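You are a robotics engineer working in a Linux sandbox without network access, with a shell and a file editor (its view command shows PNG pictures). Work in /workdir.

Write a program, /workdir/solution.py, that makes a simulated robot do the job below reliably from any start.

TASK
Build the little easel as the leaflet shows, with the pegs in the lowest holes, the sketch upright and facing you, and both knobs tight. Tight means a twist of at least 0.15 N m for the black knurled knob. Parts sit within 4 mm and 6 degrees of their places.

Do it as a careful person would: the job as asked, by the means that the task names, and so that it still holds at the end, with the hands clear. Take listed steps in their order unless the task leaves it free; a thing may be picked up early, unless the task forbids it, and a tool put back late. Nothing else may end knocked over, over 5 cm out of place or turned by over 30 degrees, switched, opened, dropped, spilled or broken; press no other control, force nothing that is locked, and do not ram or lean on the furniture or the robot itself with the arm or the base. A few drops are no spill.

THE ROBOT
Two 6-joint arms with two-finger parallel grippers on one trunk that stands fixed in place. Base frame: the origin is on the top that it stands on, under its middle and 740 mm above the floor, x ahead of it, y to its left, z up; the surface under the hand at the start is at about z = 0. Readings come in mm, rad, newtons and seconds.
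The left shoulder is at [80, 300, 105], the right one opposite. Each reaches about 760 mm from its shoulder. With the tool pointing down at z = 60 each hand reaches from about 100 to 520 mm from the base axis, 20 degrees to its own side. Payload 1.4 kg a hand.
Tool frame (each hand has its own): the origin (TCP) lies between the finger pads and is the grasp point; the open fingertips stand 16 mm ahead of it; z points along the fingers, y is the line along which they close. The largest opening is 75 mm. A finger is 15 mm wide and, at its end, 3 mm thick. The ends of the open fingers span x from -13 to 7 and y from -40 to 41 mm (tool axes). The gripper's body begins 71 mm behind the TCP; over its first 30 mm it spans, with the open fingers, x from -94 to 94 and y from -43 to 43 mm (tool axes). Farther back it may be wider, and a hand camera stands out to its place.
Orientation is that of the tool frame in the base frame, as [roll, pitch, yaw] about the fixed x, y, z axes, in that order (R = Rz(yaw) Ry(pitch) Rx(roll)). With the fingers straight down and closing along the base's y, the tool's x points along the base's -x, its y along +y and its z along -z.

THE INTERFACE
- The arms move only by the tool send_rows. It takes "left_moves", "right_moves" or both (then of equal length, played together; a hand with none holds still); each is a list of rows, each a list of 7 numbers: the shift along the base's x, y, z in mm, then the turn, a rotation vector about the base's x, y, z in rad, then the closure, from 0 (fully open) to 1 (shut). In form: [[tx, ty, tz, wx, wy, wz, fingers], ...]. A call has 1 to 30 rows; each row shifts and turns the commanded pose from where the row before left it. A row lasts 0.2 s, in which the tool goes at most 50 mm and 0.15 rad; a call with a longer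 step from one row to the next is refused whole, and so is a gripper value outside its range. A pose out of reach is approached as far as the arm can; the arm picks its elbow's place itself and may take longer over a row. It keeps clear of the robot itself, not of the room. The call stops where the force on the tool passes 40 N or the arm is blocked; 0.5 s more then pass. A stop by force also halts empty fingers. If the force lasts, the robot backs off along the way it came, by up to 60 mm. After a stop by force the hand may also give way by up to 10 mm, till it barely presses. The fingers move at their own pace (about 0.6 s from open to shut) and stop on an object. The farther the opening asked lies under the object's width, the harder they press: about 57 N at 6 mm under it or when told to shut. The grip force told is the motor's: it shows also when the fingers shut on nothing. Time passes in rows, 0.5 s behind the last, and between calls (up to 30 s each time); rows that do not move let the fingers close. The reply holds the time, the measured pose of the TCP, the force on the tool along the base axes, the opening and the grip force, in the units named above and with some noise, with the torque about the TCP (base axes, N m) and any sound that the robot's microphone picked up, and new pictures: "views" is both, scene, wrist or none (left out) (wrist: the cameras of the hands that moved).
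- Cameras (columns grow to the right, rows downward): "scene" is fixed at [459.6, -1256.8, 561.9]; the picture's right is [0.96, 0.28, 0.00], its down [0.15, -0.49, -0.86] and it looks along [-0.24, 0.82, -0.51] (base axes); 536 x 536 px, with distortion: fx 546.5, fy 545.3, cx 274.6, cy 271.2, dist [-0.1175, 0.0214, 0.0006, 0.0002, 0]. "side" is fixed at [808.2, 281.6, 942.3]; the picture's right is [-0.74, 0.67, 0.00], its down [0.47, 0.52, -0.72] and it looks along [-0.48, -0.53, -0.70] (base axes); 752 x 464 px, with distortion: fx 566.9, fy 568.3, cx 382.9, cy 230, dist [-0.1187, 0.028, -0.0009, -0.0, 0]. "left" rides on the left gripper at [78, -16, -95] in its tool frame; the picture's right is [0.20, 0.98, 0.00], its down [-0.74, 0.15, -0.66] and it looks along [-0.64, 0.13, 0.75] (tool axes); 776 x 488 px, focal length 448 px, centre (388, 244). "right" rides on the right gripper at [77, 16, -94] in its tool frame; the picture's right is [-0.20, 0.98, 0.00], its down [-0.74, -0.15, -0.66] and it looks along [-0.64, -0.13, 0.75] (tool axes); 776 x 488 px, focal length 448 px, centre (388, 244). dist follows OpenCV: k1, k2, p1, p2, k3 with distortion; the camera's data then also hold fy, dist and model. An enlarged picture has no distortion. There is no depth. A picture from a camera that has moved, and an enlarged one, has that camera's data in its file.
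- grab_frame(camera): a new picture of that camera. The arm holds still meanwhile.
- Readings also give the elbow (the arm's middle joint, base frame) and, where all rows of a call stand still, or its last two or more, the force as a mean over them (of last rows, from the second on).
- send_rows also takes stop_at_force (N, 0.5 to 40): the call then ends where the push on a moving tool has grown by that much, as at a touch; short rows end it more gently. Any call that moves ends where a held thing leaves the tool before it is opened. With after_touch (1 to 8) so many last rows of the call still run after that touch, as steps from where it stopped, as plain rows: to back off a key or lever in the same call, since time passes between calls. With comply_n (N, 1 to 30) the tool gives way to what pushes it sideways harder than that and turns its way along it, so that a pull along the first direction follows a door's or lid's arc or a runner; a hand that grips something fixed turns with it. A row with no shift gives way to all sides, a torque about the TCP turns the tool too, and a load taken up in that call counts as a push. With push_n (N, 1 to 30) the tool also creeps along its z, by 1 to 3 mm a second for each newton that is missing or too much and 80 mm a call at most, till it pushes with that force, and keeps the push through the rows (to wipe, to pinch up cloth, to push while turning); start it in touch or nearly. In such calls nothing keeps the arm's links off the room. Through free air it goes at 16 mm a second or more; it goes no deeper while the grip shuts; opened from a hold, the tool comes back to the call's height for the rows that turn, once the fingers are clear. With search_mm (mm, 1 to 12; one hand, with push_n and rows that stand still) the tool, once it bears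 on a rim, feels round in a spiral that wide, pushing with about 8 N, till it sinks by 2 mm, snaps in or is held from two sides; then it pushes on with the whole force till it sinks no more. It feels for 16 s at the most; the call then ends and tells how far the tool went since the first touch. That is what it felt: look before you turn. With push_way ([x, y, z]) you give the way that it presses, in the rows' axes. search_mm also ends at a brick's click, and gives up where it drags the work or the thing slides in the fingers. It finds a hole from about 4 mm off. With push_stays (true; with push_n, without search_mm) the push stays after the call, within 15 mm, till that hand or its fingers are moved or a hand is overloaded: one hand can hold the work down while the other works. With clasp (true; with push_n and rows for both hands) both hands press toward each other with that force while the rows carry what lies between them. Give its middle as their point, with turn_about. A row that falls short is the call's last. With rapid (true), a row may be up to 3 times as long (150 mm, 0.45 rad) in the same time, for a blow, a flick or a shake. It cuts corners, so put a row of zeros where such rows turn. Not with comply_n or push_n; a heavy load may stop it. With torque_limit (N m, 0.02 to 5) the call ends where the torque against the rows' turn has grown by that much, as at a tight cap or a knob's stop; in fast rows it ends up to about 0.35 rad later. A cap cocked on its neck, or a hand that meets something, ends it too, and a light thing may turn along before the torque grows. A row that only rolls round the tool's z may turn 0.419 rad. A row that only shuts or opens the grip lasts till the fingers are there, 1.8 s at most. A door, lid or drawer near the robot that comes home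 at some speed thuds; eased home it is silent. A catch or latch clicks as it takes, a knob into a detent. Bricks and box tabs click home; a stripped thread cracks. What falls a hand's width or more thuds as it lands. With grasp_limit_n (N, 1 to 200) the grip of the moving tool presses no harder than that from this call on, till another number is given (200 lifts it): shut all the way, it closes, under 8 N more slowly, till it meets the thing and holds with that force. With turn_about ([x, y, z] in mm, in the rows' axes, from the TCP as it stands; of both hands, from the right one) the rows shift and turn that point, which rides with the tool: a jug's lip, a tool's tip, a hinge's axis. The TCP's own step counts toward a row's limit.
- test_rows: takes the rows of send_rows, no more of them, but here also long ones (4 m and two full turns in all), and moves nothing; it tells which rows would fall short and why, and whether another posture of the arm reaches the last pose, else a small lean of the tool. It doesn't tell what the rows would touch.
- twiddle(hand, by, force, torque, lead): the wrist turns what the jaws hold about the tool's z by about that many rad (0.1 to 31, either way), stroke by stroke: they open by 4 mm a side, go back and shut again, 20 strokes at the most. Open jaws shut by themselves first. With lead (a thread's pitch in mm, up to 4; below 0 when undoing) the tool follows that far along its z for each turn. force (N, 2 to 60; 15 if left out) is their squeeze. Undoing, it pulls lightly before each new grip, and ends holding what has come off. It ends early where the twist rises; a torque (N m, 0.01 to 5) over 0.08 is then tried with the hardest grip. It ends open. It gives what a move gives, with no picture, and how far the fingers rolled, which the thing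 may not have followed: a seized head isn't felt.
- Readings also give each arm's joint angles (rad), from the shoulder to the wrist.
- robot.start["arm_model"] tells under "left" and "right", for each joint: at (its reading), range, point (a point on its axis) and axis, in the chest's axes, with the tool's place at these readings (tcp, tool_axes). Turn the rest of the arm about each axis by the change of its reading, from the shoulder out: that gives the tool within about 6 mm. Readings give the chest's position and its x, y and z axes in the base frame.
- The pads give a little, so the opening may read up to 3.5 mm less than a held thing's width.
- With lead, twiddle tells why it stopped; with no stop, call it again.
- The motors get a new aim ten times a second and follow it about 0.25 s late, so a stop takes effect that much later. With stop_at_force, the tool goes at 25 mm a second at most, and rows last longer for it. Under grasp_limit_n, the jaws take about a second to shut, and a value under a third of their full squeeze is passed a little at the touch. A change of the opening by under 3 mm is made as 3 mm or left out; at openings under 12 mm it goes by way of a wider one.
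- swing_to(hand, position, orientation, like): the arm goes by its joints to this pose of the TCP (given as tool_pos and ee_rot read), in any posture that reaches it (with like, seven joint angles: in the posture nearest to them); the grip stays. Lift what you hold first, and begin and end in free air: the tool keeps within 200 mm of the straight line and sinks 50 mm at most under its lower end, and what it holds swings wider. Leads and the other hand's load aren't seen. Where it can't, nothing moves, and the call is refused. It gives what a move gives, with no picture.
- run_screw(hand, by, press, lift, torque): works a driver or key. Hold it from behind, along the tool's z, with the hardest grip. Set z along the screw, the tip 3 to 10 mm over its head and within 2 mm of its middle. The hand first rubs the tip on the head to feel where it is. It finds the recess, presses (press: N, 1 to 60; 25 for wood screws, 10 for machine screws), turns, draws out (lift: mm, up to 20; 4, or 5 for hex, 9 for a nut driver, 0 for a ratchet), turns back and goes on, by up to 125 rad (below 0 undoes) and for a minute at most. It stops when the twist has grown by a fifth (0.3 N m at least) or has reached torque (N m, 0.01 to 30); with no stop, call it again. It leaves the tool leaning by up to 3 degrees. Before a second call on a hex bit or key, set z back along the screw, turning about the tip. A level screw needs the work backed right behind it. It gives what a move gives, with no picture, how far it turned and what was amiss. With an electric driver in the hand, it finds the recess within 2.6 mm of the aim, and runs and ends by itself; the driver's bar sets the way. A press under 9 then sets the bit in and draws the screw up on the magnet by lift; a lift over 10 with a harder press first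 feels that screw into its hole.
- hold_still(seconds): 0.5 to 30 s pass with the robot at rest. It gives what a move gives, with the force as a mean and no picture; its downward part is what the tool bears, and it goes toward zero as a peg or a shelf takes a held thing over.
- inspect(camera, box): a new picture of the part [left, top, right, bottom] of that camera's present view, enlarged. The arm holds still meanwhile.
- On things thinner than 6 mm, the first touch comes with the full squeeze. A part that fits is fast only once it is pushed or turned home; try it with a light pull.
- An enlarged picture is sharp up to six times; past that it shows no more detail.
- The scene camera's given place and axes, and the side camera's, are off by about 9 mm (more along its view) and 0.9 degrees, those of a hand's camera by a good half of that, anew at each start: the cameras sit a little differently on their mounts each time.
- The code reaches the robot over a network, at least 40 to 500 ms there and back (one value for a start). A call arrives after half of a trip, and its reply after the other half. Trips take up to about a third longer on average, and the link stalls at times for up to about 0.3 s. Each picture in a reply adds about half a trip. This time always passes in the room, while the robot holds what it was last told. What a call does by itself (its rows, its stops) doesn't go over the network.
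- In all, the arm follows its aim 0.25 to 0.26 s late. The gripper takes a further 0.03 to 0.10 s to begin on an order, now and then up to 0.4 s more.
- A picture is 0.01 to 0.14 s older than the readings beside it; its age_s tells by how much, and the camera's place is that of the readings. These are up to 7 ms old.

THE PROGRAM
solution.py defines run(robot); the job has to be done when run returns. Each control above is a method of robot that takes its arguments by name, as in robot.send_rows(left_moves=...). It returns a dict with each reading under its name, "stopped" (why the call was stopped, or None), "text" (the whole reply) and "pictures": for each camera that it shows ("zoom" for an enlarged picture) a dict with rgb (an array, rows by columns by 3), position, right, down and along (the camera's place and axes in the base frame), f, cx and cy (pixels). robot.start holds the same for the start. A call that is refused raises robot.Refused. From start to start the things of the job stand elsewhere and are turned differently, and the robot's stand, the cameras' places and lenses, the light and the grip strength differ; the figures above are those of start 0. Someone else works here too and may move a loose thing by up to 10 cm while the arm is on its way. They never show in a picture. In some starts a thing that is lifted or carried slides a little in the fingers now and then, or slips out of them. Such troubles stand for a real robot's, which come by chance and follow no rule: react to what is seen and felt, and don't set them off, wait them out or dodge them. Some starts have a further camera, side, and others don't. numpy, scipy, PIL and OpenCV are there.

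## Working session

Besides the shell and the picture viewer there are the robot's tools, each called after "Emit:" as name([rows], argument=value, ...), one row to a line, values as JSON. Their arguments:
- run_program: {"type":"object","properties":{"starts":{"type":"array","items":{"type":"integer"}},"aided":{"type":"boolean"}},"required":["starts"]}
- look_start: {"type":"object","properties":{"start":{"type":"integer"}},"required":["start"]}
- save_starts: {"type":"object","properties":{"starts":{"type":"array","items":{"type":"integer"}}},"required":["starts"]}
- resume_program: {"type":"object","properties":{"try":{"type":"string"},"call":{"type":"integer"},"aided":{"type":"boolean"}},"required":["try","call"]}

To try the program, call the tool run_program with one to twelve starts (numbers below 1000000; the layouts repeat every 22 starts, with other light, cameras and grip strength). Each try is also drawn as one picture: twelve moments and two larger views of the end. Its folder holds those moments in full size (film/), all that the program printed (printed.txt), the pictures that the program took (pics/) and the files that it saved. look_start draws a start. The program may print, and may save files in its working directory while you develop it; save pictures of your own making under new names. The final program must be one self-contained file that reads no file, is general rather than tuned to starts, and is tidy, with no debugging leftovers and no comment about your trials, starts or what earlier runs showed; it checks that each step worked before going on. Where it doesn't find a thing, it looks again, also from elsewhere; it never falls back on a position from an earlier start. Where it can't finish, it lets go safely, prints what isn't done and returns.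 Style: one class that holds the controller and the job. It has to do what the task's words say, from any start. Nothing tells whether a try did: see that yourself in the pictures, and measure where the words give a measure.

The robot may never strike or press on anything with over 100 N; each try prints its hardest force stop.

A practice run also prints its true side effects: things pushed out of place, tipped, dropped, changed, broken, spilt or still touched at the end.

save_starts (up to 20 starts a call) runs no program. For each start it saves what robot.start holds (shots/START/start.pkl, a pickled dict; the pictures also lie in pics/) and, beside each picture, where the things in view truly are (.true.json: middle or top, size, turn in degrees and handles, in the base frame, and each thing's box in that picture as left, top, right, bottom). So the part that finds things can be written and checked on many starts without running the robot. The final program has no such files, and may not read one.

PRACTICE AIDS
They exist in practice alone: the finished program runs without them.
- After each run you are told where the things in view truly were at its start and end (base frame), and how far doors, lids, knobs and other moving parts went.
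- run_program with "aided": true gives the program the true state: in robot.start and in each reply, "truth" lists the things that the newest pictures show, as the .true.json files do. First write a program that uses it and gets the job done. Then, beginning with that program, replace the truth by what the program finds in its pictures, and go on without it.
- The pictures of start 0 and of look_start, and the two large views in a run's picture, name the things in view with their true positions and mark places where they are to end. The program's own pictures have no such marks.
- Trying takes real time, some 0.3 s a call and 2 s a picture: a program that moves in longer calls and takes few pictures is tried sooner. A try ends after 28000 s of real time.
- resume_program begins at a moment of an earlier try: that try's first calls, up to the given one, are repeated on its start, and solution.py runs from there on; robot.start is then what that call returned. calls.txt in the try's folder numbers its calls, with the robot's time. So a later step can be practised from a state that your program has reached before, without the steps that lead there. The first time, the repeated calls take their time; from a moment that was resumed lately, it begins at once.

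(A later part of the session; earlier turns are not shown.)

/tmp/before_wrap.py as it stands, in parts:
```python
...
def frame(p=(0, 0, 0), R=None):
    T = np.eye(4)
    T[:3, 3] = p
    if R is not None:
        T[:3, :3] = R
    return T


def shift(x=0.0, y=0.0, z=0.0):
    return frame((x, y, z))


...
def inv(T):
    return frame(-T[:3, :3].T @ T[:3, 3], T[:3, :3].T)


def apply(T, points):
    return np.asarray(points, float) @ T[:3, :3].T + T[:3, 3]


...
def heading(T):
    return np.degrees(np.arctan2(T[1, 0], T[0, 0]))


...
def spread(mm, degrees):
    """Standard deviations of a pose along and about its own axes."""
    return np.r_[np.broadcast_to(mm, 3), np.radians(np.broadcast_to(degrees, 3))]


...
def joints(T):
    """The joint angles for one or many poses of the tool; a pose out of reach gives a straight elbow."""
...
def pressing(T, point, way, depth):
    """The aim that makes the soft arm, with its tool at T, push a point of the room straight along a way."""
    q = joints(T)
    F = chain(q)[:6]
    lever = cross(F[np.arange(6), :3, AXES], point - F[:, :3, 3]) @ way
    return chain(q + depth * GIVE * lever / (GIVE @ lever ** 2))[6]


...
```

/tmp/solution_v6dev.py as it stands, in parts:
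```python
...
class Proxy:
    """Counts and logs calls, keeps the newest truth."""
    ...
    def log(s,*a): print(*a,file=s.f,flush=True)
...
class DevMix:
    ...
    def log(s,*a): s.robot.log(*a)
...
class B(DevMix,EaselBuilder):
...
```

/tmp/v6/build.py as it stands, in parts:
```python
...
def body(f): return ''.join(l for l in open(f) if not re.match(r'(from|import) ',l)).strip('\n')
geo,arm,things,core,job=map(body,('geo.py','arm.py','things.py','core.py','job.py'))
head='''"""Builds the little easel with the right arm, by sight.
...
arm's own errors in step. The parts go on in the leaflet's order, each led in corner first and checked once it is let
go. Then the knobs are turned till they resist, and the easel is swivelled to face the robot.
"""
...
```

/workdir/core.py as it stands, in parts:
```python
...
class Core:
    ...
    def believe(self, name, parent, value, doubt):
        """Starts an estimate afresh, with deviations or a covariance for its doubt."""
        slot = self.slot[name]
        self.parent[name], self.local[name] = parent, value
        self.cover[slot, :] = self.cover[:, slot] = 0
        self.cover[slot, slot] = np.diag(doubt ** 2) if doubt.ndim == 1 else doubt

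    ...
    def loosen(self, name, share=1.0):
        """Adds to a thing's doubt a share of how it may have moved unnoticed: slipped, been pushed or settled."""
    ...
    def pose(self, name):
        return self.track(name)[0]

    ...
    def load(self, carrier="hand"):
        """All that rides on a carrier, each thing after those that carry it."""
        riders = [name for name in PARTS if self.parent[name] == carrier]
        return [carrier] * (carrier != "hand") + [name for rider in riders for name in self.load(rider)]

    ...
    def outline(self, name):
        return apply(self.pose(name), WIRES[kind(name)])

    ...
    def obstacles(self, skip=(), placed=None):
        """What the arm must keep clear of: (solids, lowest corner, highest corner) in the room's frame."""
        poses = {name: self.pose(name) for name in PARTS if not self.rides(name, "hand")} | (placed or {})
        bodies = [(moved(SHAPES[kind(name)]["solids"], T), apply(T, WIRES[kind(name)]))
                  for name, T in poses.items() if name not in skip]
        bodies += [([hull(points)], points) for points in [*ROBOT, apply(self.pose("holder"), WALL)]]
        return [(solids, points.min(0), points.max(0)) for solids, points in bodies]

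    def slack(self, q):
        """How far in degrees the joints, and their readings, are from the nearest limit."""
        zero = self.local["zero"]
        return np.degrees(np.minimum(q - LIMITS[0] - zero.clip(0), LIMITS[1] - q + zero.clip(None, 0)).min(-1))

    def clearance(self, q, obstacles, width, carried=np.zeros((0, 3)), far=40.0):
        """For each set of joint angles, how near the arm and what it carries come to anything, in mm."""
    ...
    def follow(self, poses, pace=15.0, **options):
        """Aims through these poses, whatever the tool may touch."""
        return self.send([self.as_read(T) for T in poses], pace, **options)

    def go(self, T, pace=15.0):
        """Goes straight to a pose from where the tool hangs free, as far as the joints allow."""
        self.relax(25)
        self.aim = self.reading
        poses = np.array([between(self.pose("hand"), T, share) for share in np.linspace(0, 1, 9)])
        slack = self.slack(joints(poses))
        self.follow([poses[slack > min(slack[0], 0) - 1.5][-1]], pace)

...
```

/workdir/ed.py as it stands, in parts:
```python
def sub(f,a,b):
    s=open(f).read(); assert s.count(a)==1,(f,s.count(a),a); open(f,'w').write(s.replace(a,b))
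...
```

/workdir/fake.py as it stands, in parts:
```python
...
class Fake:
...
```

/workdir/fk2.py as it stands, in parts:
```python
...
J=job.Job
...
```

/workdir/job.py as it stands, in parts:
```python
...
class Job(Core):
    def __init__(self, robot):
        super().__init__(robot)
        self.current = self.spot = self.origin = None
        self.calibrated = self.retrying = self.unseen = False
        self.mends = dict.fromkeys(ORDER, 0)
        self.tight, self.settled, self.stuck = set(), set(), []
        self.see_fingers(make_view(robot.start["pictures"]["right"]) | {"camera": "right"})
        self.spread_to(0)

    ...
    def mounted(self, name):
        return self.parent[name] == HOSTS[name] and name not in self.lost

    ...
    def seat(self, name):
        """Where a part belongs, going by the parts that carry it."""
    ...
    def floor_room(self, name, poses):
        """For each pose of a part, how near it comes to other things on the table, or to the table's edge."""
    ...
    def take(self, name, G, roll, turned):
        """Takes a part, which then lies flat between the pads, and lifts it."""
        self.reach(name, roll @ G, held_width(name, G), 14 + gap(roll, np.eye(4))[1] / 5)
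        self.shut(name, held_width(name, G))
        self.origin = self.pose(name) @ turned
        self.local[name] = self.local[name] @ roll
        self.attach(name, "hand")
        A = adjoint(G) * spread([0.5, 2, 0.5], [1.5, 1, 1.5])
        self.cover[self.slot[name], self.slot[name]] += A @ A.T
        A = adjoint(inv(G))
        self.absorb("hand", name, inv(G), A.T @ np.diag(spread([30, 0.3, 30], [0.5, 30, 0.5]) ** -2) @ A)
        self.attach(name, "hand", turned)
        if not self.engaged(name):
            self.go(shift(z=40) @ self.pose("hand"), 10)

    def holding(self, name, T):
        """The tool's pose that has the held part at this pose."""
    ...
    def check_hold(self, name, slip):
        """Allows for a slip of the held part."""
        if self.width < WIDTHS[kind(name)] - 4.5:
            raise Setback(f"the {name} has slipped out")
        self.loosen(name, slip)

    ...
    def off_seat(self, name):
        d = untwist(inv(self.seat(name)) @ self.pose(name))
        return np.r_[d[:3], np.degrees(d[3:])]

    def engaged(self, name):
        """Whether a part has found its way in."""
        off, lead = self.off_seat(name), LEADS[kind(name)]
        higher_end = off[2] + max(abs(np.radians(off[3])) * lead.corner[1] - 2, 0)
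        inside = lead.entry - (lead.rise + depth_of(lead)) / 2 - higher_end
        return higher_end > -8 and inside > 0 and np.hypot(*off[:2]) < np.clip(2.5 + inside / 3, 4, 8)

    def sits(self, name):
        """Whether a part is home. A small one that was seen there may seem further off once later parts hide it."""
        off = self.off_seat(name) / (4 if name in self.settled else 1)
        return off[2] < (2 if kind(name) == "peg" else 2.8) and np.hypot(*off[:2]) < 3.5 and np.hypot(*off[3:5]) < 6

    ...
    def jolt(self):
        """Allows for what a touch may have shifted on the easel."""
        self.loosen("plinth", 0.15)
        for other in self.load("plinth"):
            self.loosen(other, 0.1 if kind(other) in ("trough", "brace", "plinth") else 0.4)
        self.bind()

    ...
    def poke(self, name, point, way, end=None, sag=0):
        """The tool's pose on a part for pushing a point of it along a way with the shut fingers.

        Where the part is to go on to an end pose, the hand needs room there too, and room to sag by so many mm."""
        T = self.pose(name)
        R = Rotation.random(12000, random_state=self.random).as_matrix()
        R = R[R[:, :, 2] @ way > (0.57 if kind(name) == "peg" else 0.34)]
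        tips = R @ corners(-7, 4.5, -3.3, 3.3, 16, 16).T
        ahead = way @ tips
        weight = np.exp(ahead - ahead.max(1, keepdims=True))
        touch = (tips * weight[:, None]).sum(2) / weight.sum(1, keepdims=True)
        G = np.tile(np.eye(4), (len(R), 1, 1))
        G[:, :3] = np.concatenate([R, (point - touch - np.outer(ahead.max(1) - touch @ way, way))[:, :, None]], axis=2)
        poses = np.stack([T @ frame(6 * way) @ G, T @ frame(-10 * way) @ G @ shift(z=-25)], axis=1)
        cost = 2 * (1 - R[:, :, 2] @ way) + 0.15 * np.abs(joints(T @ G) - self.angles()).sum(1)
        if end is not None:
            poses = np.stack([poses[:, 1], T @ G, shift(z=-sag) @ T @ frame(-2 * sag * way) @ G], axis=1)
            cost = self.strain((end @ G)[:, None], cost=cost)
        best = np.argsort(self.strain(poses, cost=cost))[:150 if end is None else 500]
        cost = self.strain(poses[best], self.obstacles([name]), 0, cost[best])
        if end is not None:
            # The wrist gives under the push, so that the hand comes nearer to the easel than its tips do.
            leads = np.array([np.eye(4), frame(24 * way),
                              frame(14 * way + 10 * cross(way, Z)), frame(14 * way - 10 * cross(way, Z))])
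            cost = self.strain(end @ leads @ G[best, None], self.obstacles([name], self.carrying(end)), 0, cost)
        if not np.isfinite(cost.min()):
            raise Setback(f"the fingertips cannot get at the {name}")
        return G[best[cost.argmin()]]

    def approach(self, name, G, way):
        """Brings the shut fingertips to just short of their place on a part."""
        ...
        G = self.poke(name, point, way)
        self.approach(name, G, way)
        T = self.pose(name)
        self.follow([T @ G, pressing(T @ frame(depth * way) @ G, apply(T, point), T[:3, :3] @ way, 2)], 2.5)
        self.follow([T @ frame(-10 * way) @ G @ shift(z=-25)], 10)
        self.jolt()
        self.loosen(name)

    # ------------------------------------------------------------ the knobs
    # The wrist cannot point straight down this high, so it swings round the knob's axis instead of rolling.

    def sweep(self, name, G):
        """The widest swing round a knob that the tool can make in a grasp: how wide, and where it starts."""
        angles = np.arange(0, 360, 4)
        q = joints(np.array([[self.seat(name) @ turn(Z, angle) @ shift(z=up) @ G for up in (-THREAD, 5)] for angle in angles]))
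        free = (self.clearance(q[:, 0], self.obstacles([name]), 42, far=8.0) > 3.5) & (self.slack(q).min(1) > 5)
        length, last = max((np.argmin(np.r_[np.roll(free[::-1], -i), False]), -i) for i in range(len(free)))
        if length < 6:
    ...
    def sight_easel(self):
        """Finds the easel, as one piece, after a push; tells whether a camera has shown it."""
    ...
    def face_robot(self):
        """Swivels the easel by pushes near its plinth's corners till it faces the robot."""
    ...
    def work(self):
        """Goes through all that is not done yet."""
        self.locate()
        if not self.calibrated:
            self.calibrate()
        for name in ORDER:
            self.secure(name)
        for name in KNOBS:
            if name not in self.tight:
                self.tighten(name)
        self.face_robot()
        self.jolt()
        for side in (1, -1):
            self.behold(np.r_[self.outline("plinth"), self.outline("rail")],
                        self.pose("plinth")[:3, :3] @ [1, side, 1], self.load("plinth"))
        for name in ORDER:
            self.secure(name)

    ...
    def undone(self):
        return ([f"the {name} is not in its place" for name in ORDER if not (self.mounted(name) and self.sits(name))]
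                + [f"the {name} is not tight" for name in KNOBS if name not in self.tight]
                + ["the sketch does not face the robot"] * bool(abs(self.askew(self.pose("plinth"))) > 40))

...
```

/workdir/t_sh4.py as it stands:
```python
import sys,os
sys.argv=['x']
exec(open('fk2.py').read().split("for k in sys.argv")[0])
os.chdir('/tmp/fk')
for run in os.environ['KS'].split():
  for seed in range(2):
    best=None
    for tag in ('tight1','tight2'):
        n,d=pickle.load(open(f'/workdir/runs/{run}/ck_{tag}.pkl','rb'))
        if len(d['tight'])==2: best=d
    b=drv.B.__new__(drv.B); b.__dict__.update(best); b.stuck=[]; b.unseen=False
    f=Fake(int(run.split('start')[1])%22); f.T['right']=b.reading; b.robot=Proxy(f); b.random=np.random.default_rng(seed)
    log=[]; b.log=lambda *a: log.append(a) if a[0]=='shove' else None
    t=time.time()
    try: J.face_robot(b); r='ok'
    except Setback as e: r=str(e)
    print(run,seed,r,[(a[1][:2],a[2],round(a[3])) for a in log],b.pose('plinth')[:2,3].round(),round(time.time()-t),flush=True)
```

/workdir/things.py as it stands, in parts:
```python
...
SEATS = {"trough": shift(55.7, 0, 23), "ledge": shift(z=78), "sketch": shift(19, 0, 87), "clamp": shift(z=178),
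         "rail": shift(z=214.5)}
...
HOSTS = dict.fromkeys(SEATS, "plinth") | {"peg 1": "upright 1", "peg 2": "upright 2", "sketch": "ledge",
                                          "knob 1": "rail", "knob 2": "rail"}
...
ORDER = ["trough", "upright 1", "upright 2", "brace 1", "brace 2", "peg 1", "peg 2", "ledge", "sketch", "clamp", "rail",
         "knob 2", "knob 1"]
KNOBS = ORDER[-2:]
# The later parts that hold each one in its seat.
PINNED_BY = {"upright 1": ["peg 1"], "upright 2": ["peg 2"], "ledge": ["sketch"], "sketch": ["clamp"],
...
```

View /workdir/m.png

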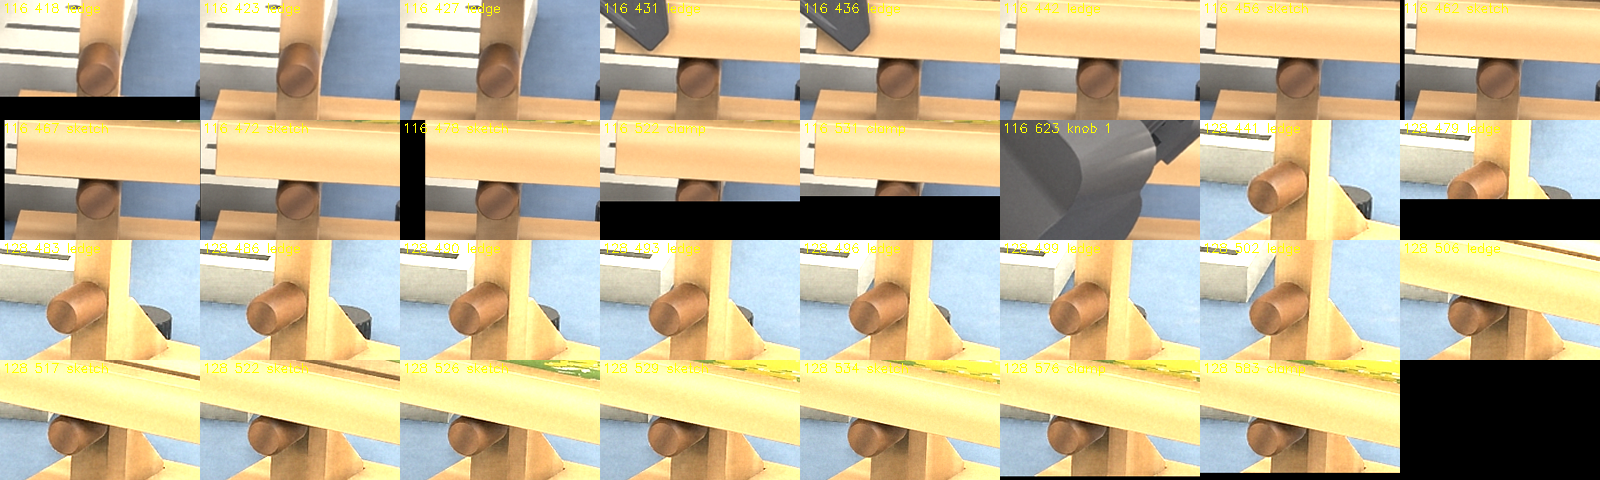

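View /workdir/m2.png

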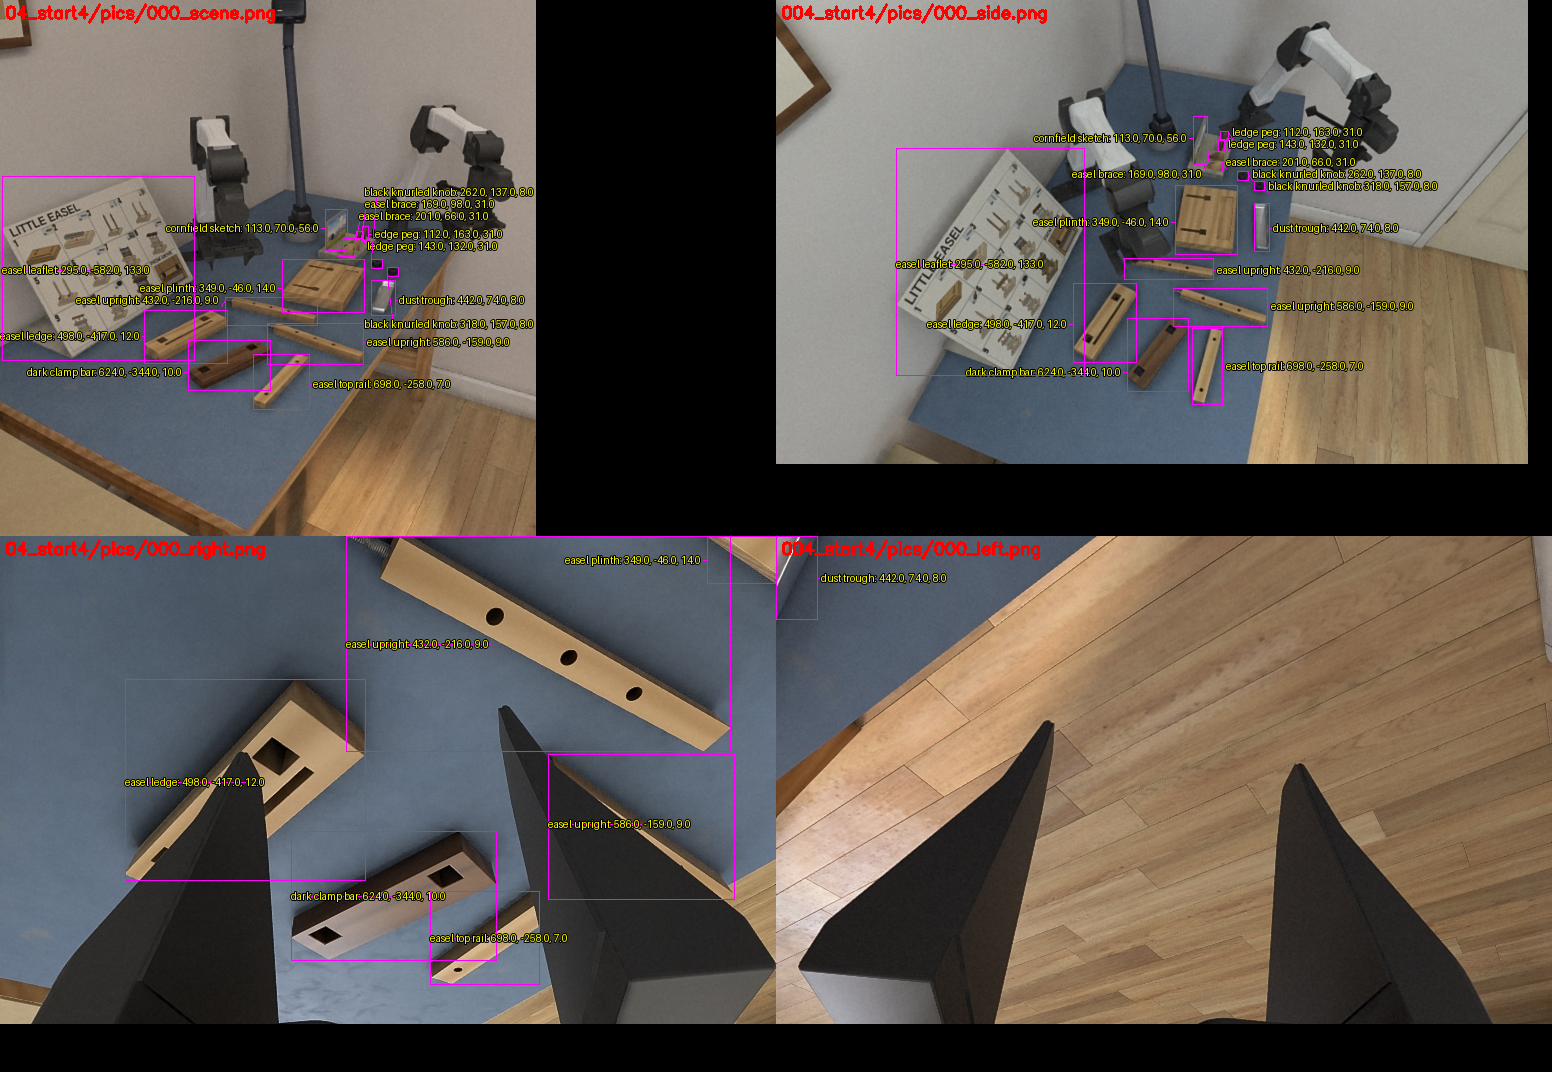

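```bash
cd /workdir && export OMP_NUM_THREADS=1 && python3 - <<'E'
from ed import sub
sub('job.py','''        Where the part is to go on to an end pose, the hand needs room there too, and room to sag by so many mm."""
''','''        The hand has room to sag by so many mm on its way in, and room at the pose that the part is to end in."""
''')
sub('job.py','''        poses = np.stack([T @ frame(6 * way) @ G, T @ frame(-10 * way) @ G @ shift(z=-25)], axis=1)
''','''        poses = np.stack([T @ frame(6 * way * (end is None)) @ G, T @ frame(-10 * way) @ G @ shift(z=-25),
                          shift(z=-sag) @ T @ frame(-2 * sag * way) @ G], axis=1)
''')
sub('job.py','''            poses = np.stack([poses[:, 1], T @ G, shift(z=-sag) @ T @ frame(-2 * sag * way) @ G], axis=1)
''','')
sub('job.py','''    # ------------------------------------------------------------ the knobs
''','''    def press_peg(self, name):
        """Pushes a peg under the ledge to its seat, more briskly each time that the easel gives way instead."""
        point, home = X + 55 * Z, inv(self.pose(HOSTS[name])) @ self.seat(name)
        self.believe(name, HOSTS[name], home, spread([0.5, 0.5, 5], 1.5))
        G = shift(z=-5) @ self.poke(name, point + 5 * Z, -Z, sag=5)
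        self.approach(name, shift(z=12) @ G, -Z)
        for pace, depth in ((4, 7), (12, 8), (22, 9)):
            T = self.seat(name)
            self.follow([pressing(T @ G, apply(T, point), -T[:3, 2], depth)], pace, rest=2)
            self.loosen("plinth", 0.5)
            self.sight_easel()
            left = apply(inv(self.seat(name)) @ self.pose("hand") @ inv(G), point)[2] - point[2]
            self.log("pressed", name, left)
            self.go(self.seat(name) @ shift(z=18) @ G, 8)
            if left < 2 or self.floor_room("plinth", self.pose("plinth")[None])[0] < -5:
                break
        self.go(self.pose("hand") @ shift(z=-25))
        self.believe(name, HOSTS[name], home @ shift(z=max(left, 0)), spread([0.5, 0.5, 3], 1.5))

    def reseat(self, name):
        """Puts a peg home for good, since it may creep out while the easel is handled, and looks at it from the side."""
        self.current = name
        for _ in range(2):
            self.press_peg(name)
            self.behold(self.outline(name), self.pose("plinth")[:3, :3] @ [1, np.sign(SEATS[name][1, 3]), 0.5], [name])
            if self.off_seat(name)[2] < 3:
                return self.reseated.add(name)
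            if self.floor_room("plinth", self.pose("plinth")[None])[0] < 0:
                return

    # ------------------------------------------------------------ the knobs
''')
sub('job.py','''        self.tight, self.settled, self.stuck = set(), set(), []
''','''        self.tight, self.settled, self.reseated, self.stuck = set(), set(), set(), []
''')
sub('job.py','''        self.face_robot()
        self.jolt()
''','''        self.face_robot()
        for name in PEGS:
            if name not in self.reseated:
                self.reseat(name)
        self.jolt()
''')
sub('job.py','''        return ([f"the {name} is not in its place" for name in ORDER if not (self.mounted(name) and self.sits(name))]
''','''        return ([f"the {name} is not in its place" for name in ORDER
                 if not (self.mounted(name) and self.sits(name)) or name in set(PEGS) - self.reseated]
''')
sub('things.py','KNOBS = ORDER[-2:]\n','PEGS, KNOBS = ORDER[5:7], ORDER[-2:]\n')
sub('job.py','''        if not self.engaged(name):
            self.go(shift(z=40) @ self.pose("hand"), 10)
''','''        if not self.engaged(name):
            self.go(shift(z=40) @ self.pose("hand"), 10)
            self.check_hold(name, 0)
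''')
E
sed -i 's/Then the knobs are turned till they resist, and the easel is swivelled to face the robot./Then the knobs are turned till they resist, the easel is swivelled to face the robot, and the pegs are pressed home./' build.py
cat > t_pp.py <<'E'
import sys,os,glob
sys.argv=['x']
exec(open('fk2.py').read().split("for k in sys.argv")[0])
os.chdir('/tmp/fk')
for run in os.environ['KS'].split():
    n,d=max((pickle.load(open(f,'rb')) for f in glob.glob(f'/workdir/runs/{run}/ck_*.pkl')),key=lambda x:x[0])
    b=drv.B.__new__(drv.B); b.__dict__.update(d)
    f=Fake(int(run.split('start')[1])%22); f.T['right']=b.reading; b.robot=Proxy(f); b.reseated=set(); b.stuck=[]; b.idle=frame([400,297,117],np.diag([-1,1,-1]))
    b.log=lambda *a: print('   ',*a) if a[0]=='pressed' else None
    P=b.pose('plinth'); print(run,P[:2,3].round(),round(heading(P)),'room',b.floor_room('plinth',P[None]).round())
    def poke(name,point,way,end=None,sag=0):
        G=J.poke(b,name,point,way,end,sag); T=b.pose(name)@shift(z=-5)@G
        print('   ',name,'z',(inv(P)@T)[:3,2].round(2),'x',(inv(P)@T)[:3,0].round(2),'slack',b.slack(joints(T)).round(),'room',b.clearance(joints(T),b.obstacles([name]),0).round(1), b.clearance(joints(b.pose(name)@shift(z=13)@G),b.obstacles([name]),0).round(1)); return G
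    b.poke=poke
    def behold(points,toward,skip=()):
        J.behold(b,points,toward,skip); C=inv(P)@b.pose('right'); print('    view',(C[:3,3]-(inv(P)@b.pose(skip[0]))[:3,3]).round())
    b.behold=behold
    for name in job.PEGS:
        try: b.reseat(name)
        except Setback as e: print('    SETBACK',e)
    print('   ',b.reseated,flush=True)
E
(KS="033_start116 033_start121 031_start73 031_start61 029_start66" python3 t_pp.py >/tmp/a.txt 2>&1 & KS="033_start125 033_start128 031_start100 031_start48 029_start68" python3 t_pp.py > /tmp/b.txt 2>&1; wait); cat /tmp/a.txt /tmp/b.txt
```

```text
033_start116 [ 468. -226.] 169 room [27.]
    peg 1 z [-0.97  0.12 -0.19] x [0.12 0.99 0.02] slack 26.0 room [6.9] [16.]
    pressed peg 1 -7.037237236676745
    view [ 213. -148.   13.]
    peg 2 z [-0.91  0.33 -0.25] x [0.29 0.94 0.2 ] slack 24.0 room [5.6] [15.8]
    pressed peg 2 -6.862180599325669
    view [200. 141.  32.]
    {'peg 1', 'peg 2'}
033_start121 [ 390. -428.] 146 room [26.]
    peg 1 z [-0.95  0.09 -0.29] x [0.09 1.   0.02] slack 18.0 room [6.5] [17.2]
    pressed peg 1 -6.928157049321371
    view [ 237. -129.   15.]
    peg 2 z [-0.72  0.04 -0.69] x [-0.22 -0.96  0.17] slack 17.0 room [3.7] [17.5]
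    pressed peg 2 -6.798996313747402
    view [203. 145.  10.]
    {'peg 1', 'peg 2'}
031_start73 [ 332. -425.] 137 room [62.]
    peg 1 z [-0.83  0.45 -0.32] x [0.38 0.89 0.26] slack 18.0 room [5.4] [17.6]
    pressed peg 1 -6.810356342073121
    view [ 210. -100.   39.]
    peg 2 z [-0.73  0.44 -0.53] x [0.18 0.86 0.48] slack 24.0 room [4.] [17.8]
    pressed peg 2 -6.875181457487287
    view [187.  90. 173.]
    {'peg 1', 'peg 2'}
031_start61 [ 321. -519.] 133 room [69.]
    peg 1 z [-0.89  0.32 -0.31] x [0.33 0.94 0.02] slack 24.0 room [4.9] [17.5]
    pressed peg 1 -7.0160193836475955
    view [ 222. -157.    4.]
    peg 2 z [-0.73 -0.25 -0.64] x [-0.17 -0.83  0.52] slack 20.0 room [4.] [17.5]
    pressed peg 2 -6.903447655625342
    view [282. 128.  92.]
    {'peg 1', 'peg 2'}
029_start66 [ 344. -491.] 142 room [48.]
    peg 1 z [-0.86  0.38 -0.33] x [0.36 0.92 0.14] slack 20.0 room [4.9] [16.5]
    pressed peg 1 -7.0277370933270475
    view [ 225. -131.   30.]
    peg 2 z [-0.82 -0.22 -0.52] x [ 0.13 -0.97  0.2 ] slack 17.0 room [5.2] [16.2]
    pressed peg 2 -6.873975623870038
    view [230.  77.  84.]
    {'peg 1', 'peg 2'}
033_start125 [ 442. -379.] 150 room [30.]
    peg 1 z [-0.97  0.12 -0.19] x [ 0.13  0.99 -0.02] slack 27.0 room [6.2] [17.4]
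    pressed peg 1 -6.99300689035865
    view [ 230. -148.   17.]
    peg 2 z [-0.9   0.25 -0.35] x [ 0.3   0.95 -0.12] slack 18.0 room [6.] [17.8]
    pressed peg 2 -6.874787430729313
    view [213.  86.  63.]
    {'peg 2', 'peg 1'}
033_start128 [ 421. -237.] 161 room [28.]
    peg 1 z [-0.92  0.16 -0.37] x [ 0.23  0.96 -0.16] slack 23.0 room [5.3] [16.2]
    pressed peg 1 -6.991338877448655
    view [ 211. -119.   43.]
    peg 2 z [-0.89  0.29 -0.35] x [0.22 0.95 0.22] slack 22.0 room [5.] [16.4]
    pressed peg 2 -7.028364134066436
    view [208.  96. 113.]
    {'peg 2', 'peg 1'}
031_start100 [ 251. -556.] 123 room [84.]
    peg 1 z [-0.9  0.3 -0.3] x [ 0.36  0.92 -0.14] slack 17.0 room [4.7] [16.9]
    pressed peg 1 -7.038243392576312
    view [217. -97.  21.]
    peg 2 z [-0.79 -0.07 -0.61] x [ 0.03 -1.    0.08] slack 16.0 room [4.] [16.8]
    pressed peg 2 -6.7906885195037034
    view [206. 102.  82.]
    {'peg 2', 'peg 1'}
031_start48 [486. -84.] -180 room [49.]
    peg 1 z [-0.93  0.26 -0.25] x [0.23 0.96 0.14] slack 19.0 room [5.9] [16.4]
    pressed peg 1 -6.929975447594757
    view [ 220. -166.   10.]
    peg 2 z [-0.93  0.34 -0.14] x [-0.34 -0.94 -0.07] slack 18.0 room [5.6] [17.]
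    pressed peg 2 -6.807093414724747
    view [204. 140.  36.]
    {'peg 2', 'peg 1'}
029_start68 [ 355. -496.] 142 room [71.]
    peg 1 z [-0.93  0.31 -0.21] x [0.29 0.95 0.1 ] slack 17.0 room [5.7] [17.5]
    pressed peg 1 -6.854188206041563
    view [ 200. -174.   38.]
    peg 2 z [-0.75  0.01 -0.66] x [-0.18 -0.96  0.19] slack 19.0 room [4.5] [17.3]
    pressed peg 2 -6.768573861072099
    view [231.  69.  37.]
    {'peg 2', 'peg 1'}
```

```bash
cd /workdir && mkdir -p old/v7 && cp geo.py arm.py things.py core.py job.py build.py old/v7/ && python3 build.py && wc solution.py && export OMP_NUM_THREADS=1 && (timeout 200 python3 t_built.py 9 > /tmp/tb.txt 2>&1 &) ; cd /workdir; export OMP_NUM_THREADS=1; (KS="033_start116 033_start128" timeout 150 python3 t_sh4.py > /tmp/sh4.txt 2>&1 &); sleep 100; tail -20 /tmp/tb.txt; tail -20 /tmp/sh4.txt
```

```text
2291 lines
  2291  15877 124480 solution.py
the easel is built
rows 4310
033_start116 0 ok [((157, 0), 15, 115), ((6, 110), 15, 100), ((6, 110), 15, 84), ((157, 0), 60, 68), ((-145, 0), 45, 57)] [447. -86.] 10
033_start116 1 ok [((157, 0), 15, 115), ((6, 110), 15, 100), ((6, 110), 15, 84), ((157, 0), 60, 68), ((-145, 0), 45, 57)] [447. -86.] 9
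033_start128 0 ok [((6, 110), 15, 101), ((157, 0), 60, 85), ((157, 0), 60, 73), ((157, 0), 45, 40), ((157, 0), 30, 29)] [ 427. -517.] 8
033_start128 1 ok [((6, 110), 15, 101), ((157, 0), 60, 85), ((157, 0), 60, 73), ((157, 0), 45, 40), ((157, 0), 30, 29)] [ 427. -517.] 8
```

```bash
cd /workdir && grep -n "def reseat" -A 120 solution.py | head -190; grep -n "^def run" -A 10 solution.py; grep -n "def build" -A 70 solution.py | head -120
```

```text
1940:    def reseat(self, name):
1941-        """Puts a peg home for good, since it may creep out while the easel is handled, and looks at it from the side."""
1942-        self.current = name
1943-        for _ in range(2):
1944-            self.press_peg(name)
1945-            self.behold(self.outline(name), self.pose("plinth")[:3, :3] @ [1, np.sign(SEATS[name][1, 3]), 0.5], [name])
1946-            if self.off_seat(name)[2] < 3:
1947-                return self.reseated.add(name)
1948-            if self.floor_room("plinth", self.pose("plinth")[None])[0] < 0:
1949-                return
1950-
1951-    # ------------------------------------------------------------ the knobs
1952-    # The wrist cannot point straight down this high, so it swings round the knob's axis instead of rolling.
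1953-
1954-    def sweep(self, name, G):
1955-        """The widest swing round a knob that the tool can make in a grasp: how wide, and where it starts."""
1956-        angles = np.arange(0, 360, 4)
1957-        q = joints(np.array([[self.seat(name) @ turn(Z, angle) @ shift(z=up) @ G for up in (-THREAD, 5)] for angle in angles]))
1958-        free = (self.clearance(q[:, 0], self.obstacles([name]), 42, far=8.0) > 3.5) & (self.slack(q).min(1) > 5)
1959-        length, last = max((np.argmin(np.r_[np.roll(free[::-1], -i), False]), -i) for i in range(len(free)))
1960-        if length < 6:
1961-            raise Setback(f"the wrist cannot turn the {name}")
1962-        return 4 * (length - 1), angles[last - 1]
1963-
1964-    def swing(self, name, G, start, end, pace, **options):
1965-        """Swings the tool round a knob's axis, from one angle to another, once the fingers are where they are to be."""
1966-        T = self.seat(name) @ shift(z=self.off_seat(name)[2])
1967-        angles = np.linspace(start, end, int(abs(end - start) / pace) + 2)
1968-        return self.send([self.aim] + [self.as_read(T @ turn(Z, angle) @ G) for angle in angles[1:]], 21, **options)
1969-
1970-    def stroke(self, name, G, start, end, pace):
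1971-        """Grips a knob and turns it; tells whether it resisted."""
1972-        before = self.pose("rail")
1973-        self.spread_to(0)
1974-        stopped = self.swing(name, G, start, end, pace, torque_limit=0.22)
1975-        if not -4.5 < self.width - WIDTHS["knob"] < 2:
1976-            raise Setback(f"the fingers missed the {name}")
1977-        self.local[name] = self.local[name] @ shift(z=(end - start) / 360 * (self.off_seat(name)[2] > -THREAD))
1978-        self.loosen(name, 0.2)
1979-        if stopped or pace < 8:
1980-            A = adjoint(self.relation("plinth", name)[0])[:, 5] * 0.12
1981-            self.cover[self.slot["plinth"], self.slot["plinth"]] += np.outer(A, A)
1982-            self.jolt()
1983-            self.look(self.company(name))
1984-        return bool(stopped) or wrap(heading(before) - heading(self.pose("rail"))) > 6
1985-
1986-    def tighten(self, name):
1987-        """Turns a knob in strokes till it lies on the rail and has resisted twice running."""
1988-        self.current, resisted = name, 0
1989-        for number in range(48):
1990-            if number == 0 or resisted:
1991-                (span, start), G = max(((self.sweep(name, G), G) for G in TWISTS),
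1992-                                       key=lambda item: item[0][0] - 15 * item[1][2, 2])
1993-            if number % 4 == 0 or resisted:
1994-                plumb = inv(self.pose(name)) @ self.seat(name) @ shift(z=self.off_seat(name)[2])
1995-                self.reach(name, plumb @ turn(Z, start) @ G, 30)
1996-            near = self.off_seat(name)[2] + THREAD < 1
1997-            for first, last in pairwise(np.linspace(start, start - span, 3 if near else 2)):
1998-                stopped = self.stroke(name, G, first, last, 5 if near else 8)
1999-                if stopped:
2000-                    break
2001-            resisted = resisted + 1 if stopped and first == start else int(stopped)
2002-            self.spread_to(42)
2003-            if stopped:
2004-                self.send([self.aim, self.reading @ shift(z=-35)], 15)
2005-            else:
2006-                self.swing(name, G, start - span, start, 8)
2007-            if resisted > (1 if near else 3):
2008-                return self.tight.add(name)
2009-        raise Setback(f"the {name} does not get tight")
2010-
2011-    # ------------------------------------------------------------ turning the easel
2012-
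2013-    def carrying(self, T):
2014-        """Where the easel's parts are if its plinth has this pose."""
2015-        return {name: T @ self.relation("plinth", name)[0] for name in self.load("plinth")}
2016-
2017-    def work_pose(self, names, front):
2018-        """Where the plinth is to stand for these parts, with its front at about this angle to the arm."""
2019-        now, goals = self.pose("plinth"), []
2020-        for reach, pan, more in product(range(280, 421, 15), range(-32, 60, 4), (-18, -12, -6, 0, 6)):
2021-            x, y = (flat(*STAND[:2], pan) @ shift(reach))[:2, 3]
2022-            goals.append((abs(reach - 340) / 50 + abs(more) / 8 + (more < -6) + np.hypot(x - now[0, 3], y - now[1, 3]) / 100,
2023-                          x, y, pan + front + more))
2024-        goals = np.array(goals)
2025-        poses = np.array([flat(*goal[1:]) for goal in goals])
2026-        cost = goals[:, 0] + 50 / self.floor_room("plinth", poses).clip(0.1)
2027-        grasps, best, fitting = [(name, *self.options(name)) for name in names], (np.inf, None), 0
2028-        for i in np.argsort(cost)[:700]:
2029-            if cost[i] > min(best[0] - 2.2 * len(names), 12) or fitting > 30:
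2030-                break
2031-            strain = 0.0
2032-            for number, (name, price, G) in enumerate(grasps):
2033-                strain += self.seat_strain(name, G, price, poses[i]).min()
2034-                if np.isinf(strain):
2035-                    grasps.insert(0, grasps.pop(number))
2036-                    break
2037-            else:
2038-                strain += min(price for _, _, price in self.holds(poses[i])) / 2
2039-                best = min(best, (cost[i] + strain, goals[i, 1:]), key=lambda item: item[0])
2040-                fitting += np.isfinite(strain)
2041-        if best[1] is None:
2042-            raise Setback("there is no room to turn the easel")
2043-        return best[1]
2044-
2045-    def ways_to(self, goal):
2046-        """Rows of poses that take the plinth to a place and heading, each with a cost that grows near other things."""
2047-        now = self.pose("plinth")
2048-        start = np.array([*now[:2, 3], goal[2] + wrap(heading(now) - goal[2] - 60) + 60])
2049-        share, ways = np.linspace(0, 1, 21)[:, None], []
2050-        for attempt in range(60):
2051-            aside = self.random.normal(size=3) * [1, 1, 0.3] * np.sqrt(attempt) * 7
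2052-            way = np.array([flat(*pose) for pose in start + share * (goal - start) + 4 * share * (1 - share) * aside])
2053-            least = (self.floor_room("plinth", way) + 30 * (1 - share[:, 0]) ** 8).min()
2054-            ways.append((0.6 * max(18 - least, 0) + np.abs(aside).sum() / 60, way))
2055-        return sorted(ways, key=lambda item: item[0])
2056-
2057-    def haul(self, goal):
2058-        """The part to hold, the grasp and the poses that take the easel as far toward a goal as one hold can."""
2059-        best = np.inf, None
2060-        for number, (rough, way) in enumerate(self.ways_to(goal)):
2290:def run(robot):
2291-    EaselBuilder(robot).run()
```

Emit:
run_program(starts=[119,123,124,130], aided=false)

```text
start 119: the program crashed; ended at 498 s after 291 calls; force stops 15, the hardest at 58 N; side effects: easel post1 is still touched; picture: runs/034_start119/film.png
truly, at the start (base frame, mm): easel plinth middle [257.0, -316.0, 14.0], turned 96.0 degrees; easel upright middle [316.0, -461.0, 9.0], turned 85.0 degrees; easel brace middle [240.0, -95.0, 31.0], turned 90.0 degrees; ledge peg middle [245.0, -8.0, 31.0], turned 90.0 degrees; easel upright middle [271.0, -505.0, 9.0], turned 90.0 degrees; easel brace middle [240.0, -50.0, 31.0], turned 90.0 degrees; ledge peg middle [245.0, 36.0, 31.0], turned 90.0 degrees; dust trough middle [408.0, -341.0, 8.0], turned 71.0 degrees; easel ledge middle [195.0, -631.0, 12.0], turned 93.0 degrees; cornfield sketch middle [180.0, -30.0, 56.0], turned 90.0 degrees; dark clamp bar middle [286.0, -677.0, 10.0], turned 89.0 degrees; easel top rail middle [404.0, -635.0, 7.0], turned 108.0 degrees; black knurled knob middle [384.0, -185.0, 8.0], turned 109.0 degrees;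 black knurled knob middle [356.0, -9.0, 8.0], turned 114.0 degrees
truly, at the end (base frame, mm): easel plinth middle [413.0, -460.0, 44.0], turned 136.0 degrees; easel upright middle [492.0, -496.0, 132.0], turned -44.0 degrees; easel brace middle [240.0, -95.0, 31.0], turned 90.0 degrees; ledge peg middle [245.0, -8.0, 31.0], turned 90.0 degrees; easel upright middle [414.0, -414.0, 161.0], turned -45.0 degrees; easel brace middle [240.0, -50.0, 31.0], turned 90.0 degrees; ledge peg middle [245.0, 36.0, 31.0], turned 90.0 degrees; dust trough middle [252.0, -327.0, 17.0], turned -72.0 degrees; easel ledge middle [195.0, -631.0, 12.0], turned 93.0 degrees; cornfield sketch middle [180.0, -30.0, 56.0], turned 90.0 degrees; dark clamp bar middle [286.0, -677.0, 10.0], turned 89.0 degrees; easel top rail middle [404.0, -635.0, 7.0], turned 108.0 degrees; black knurled knob middle [417.0, -164.0, 8.0], turned 160.0 degrees; black knurled knob middle [356.0, -9.0, 8.0], turned 114.0 degrees
setback: the fingers missed the upright 2
setback: the upright 2 does not go in
Traceback (most recent call last):
  File "solution.py", line 2291, in run
    EaselBuilder(robot).run()
    ~~~~~~~~~~~~~~~~~~~~~~~^^
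  File "solution.py", line 2275, in run
    self.recover()
    ~~~~~~~~~~~~^^
  File "solution.py", line 2250, in recover
    self.confirm("plinth")
    ~~~~~~~~~~~~^^^^^^^^^^
  File "solution.py", line 1456, in confirm
    if max(shares, default=1) < SEEN and not self.pinned(name):
                                             ~~~~~~~~~~~^^^^^^
  File "solution.py", line 1495, in pinned
    return self.mounted(name) and any(self.mounted(other) for other in PINNED_BY.get(name, ()))
           ~~~~~~~~~~~~^^^^^^
  File "solution.py", line 1491, in mounted
    return self.parent[name] == HOSTS[name] and name not in self.lost
                                ~~~~~^^^^^^
KeyError: 'plinth'

start 123: the program ran to its end; ended at 1967 s after 1209 calls; force stops 0; side effects: none; picture: runs/034_start123/film.png
truly, at the start (base frame, mm): easel plinth middle [266.0, -313.0, 14.0], turned 95.0 degrees; easel upright middle [307.0, -462.0, 9.0], turned 94.0 degrees; easel brace middle [240.0, -95.0, 31.0], turned 90.0 degrees; ledge peg middle [245.0, -8.0, 31.0], turned 90.0 degrees; easel upright middle [234.0, -521.0, 9.0], turned 96.0 degrees; easel brace middle [240.0, -50.0, 31.0], turned 90.0 degrees; ledge peg middle [245.0, 36.0, 31.0], turned 90.0 degrees; dust trough middle [423.0, -323.0, 8.0], turned 73.0 degrees; easel ledge middle [158.0, -662.0, 12.0], turned 86.0 degrees; cornfield sketch middle [180.0, -30.0, 56.0], turned 90.0 degrees; dark clamp bar middle [259.0, -678.0, 10.0], turned 105.0 degrees; easel top rail middle [372.0, -691.0, 7.0], turned 89.0 degrees; black knurled knob middle [388.0, -94.0, 8.0], turned 90.0 degrees; black knurled knob middle [332.0, -4.0, 8.0], turned 65.0 degrees
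truly, at the end (base frame, mm): easel plinth middle [416.0, -195.0, 14.0], turned -100.0 degrees; easel upright middle [432.0, -137.0, 121.0], turned 80.0 degrees; easel brace middle [467.0, -143.0, 39.0], turned -100.0 degrees; ledge peg middle [426.0, -136.0, 70.0], turned -97.0 degrees; easel upright middle [412.0, -256.0, 121.0], turned 80.0 degrees; easel brace middle [447.0, -261.0, 39.0], turned -100.0 degrees; ledge peg middle [405.0, -255.0, 70.0], turned -92.0 degrees; dust trough middle [368.0, -187.0, 31.0], turned -100.0 degrees; easel ledge middle [413.0, -195.0, 90.0], turned -100.0 degrees; cornfield sketch middle [403.0, -194.0, 137.0], turned -100.0 degrees; dark clamp bar middle [414.0, -195.0, 189.0], turned -100.0 degrees; easel top rail middle [423.0, -198.0, 222.0], turned 81.0 degrees; black knurled knob middle [433.0, -137.0, 237.0], turned -12.0 degrees; black knurled knob middle [412.0, -256.0, 237.0], turned -24.0 degrees
setback: the peg 2 does not go in
setback: the knob 2 does not go in
the easel is built

start 124: the program ran to its end; ended at 1711 s after 887 calls; force stops 1, the hardest at 40 N; side effects: none; picture: runs/034_start124/film.png
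truly, at the start (base frame, mm): easel plinth middle [235.0, -226.0, 14.0], turned 112.0 degrees; easel upright middle [321.0, -399.0, 9.0], turned 87.0 degrees; easel brace middle [290.0, -45.0, 31.0], turned 90.0 degrees; ledge peg middle [295.0, 42.0, 31.0], turned 90.0 degrees; easel upright middle [315.0, -455.0, 9.0], turned 85.0 degrees; easel brace middle [290.0, 0.0, 31.0], turned 90.0 degrees; ledge peg middle [295.0, 86.0, 31.0], turned 90.0 degrees; dust trough middle [429.0, -227.0, 8.0], turned 76.0 degrees; easel ledge middle [212.0, -607.0, 12.0], turned 87.0 degrees; cornfield sketch middle [230.0, 20.0, 56.0], turned 90.0 degrees; dark clamp bar middle [327.0, -608.0, 10.0], turned 86.0 degrees; easel top rail middle [471.0, -591.0, 7.0], turned 73.0 degrees; black knurled knob middle [446.0, -69.0, 8.0], turned 68.0 degrees; black knurled knob middle [371.0, -56.0, 8.0], turned 84.0 degrees
truly, at the end (base frame, mm): easel plinth middle [461.0, -258.0, 14.0], turned -104.0 degrees; easel upright middle [453.0, -318.0, 121.0], turned 76.0 degrees; easel brace middle [516.0, -210.0, 39.0], turned -104.0 degrees; ledge peg middle [476.0, -200.0, 70.0], turned -101.0 degrees; easel upright middle [483.0, -202.0, 121.0], turned 76.0 degrees; easel brace middle [487.0, -327.0, 39.0], turned -104.0 degrees; ledge peg middle [447.0, -316.0, 70.0], turned -103.0 degrees; dust trough middle [414.0, -245.0, 31.0], turned -104.0 degrees; easel ledge middle [459.0, -257.0, 90.0], turned -104.0 degrees; cornfield sketch middle [449.0, -254.0, 137.0], turned -104.0 degrees; dark clamp bar middle [461.0, -258.0, 189.0], turned -104.0 degrees; easel top rail middle [469.0, -260.0, 222.0], turned 77.0 degrees; black knurled knob middle [454.0, -318.0, 237.0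], turned 5.0 degrees; black knurled knob middle [484.0, -202.0, 237.0], turned -38.0 degrees
the easel is built

start 130: the program ran to its end; ended at 2394 s after 1204 calls; force stops 0; side effects: none; picture: runs/034_start130/film.png
truly, at the start (base frame, mm): easel plinth middle [234.0, -304.0, 14.0], turned 72.0 degrees; easel upright middle [342.0, -466.0, 9.0], turned 88.0 degrees; easel brace middle [240.0, -95.0, 31.0], turned 90.0 degrees; ledge peg middle [245.0, -8.0, 31.0], turned 90.0 degrees; easel upright middle [271.0, -505.0, 9.0], turned 90.0 degrees; easel brace middle [240.0, -50.0, 31.0], turned 90.0 degrees; ledge peg middle [245.0, 36.0, 31.0], turned 90.0 degrees; dust trough middle [400.0, -310.0, 8.0], turned 85.0 degrees; easel ledge middle [175.0, -629.0, 12.0], turned 84.0 degrees; cornfield sketch middle [180.0, -30.0, 56.0], turned 90.0 degrees; dark clamp bar middle [280.0, -655.0, 10.0], turned 100.0 degrees; easel top rail middle [375.0, -669.0, 7.0], turned 84.0 degrees; black knurled knob middle [373.0, -193.0, 8.0], turned 89.0 degrees; black knurled knob middle [336.0, -122.0, 8.0], turned 95.0 degrees
truly, at the end (base frame, mm): easel plinth middle [462.0, -225.0, 14.0], turned -120.0 degrees; easel upright middle [496.0, -175.0, 121.0], turned 60.0 degrees; easel brace middle [527.0, -193.0, 39.0], turned -120.0 degrees; ledge peg middle [483.0, -168.0, 69.0], turned -115.0 degrees; easel upright middle [436.0, -279.0, 121.0], turned 60.0 degrees; easel brace middle [468.0, -297.0, 39.0], turned -120.0 degrees; ledge peg middle [422.0, -270.0, 69.0], turned -106.0 degrees; dust trough middle [419.0, -201.0, 31.0], turned -120.0 degrees; easel ledge middle [458.0, -223.0, 90.0], turned -120.0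 degrees; cornfield sketch middle [450.0, -217.0, 137.0], turned -120.0 degrees; dark clamp bar middle [458.0, -222.0, 188.0], turned -120.0 degrees; easel top rail middle [465.0, -228.0, 222.0], turned 60.0 degrees; black knurled knob middle [435.0, -278.0, 237.0], turned 2.0 degrees; black knurled knob middle [494.0, -174.0, 237.0], turned -34.0 degrees
setback: the peg 2 does not go in
the peg 1 is not in its place
```

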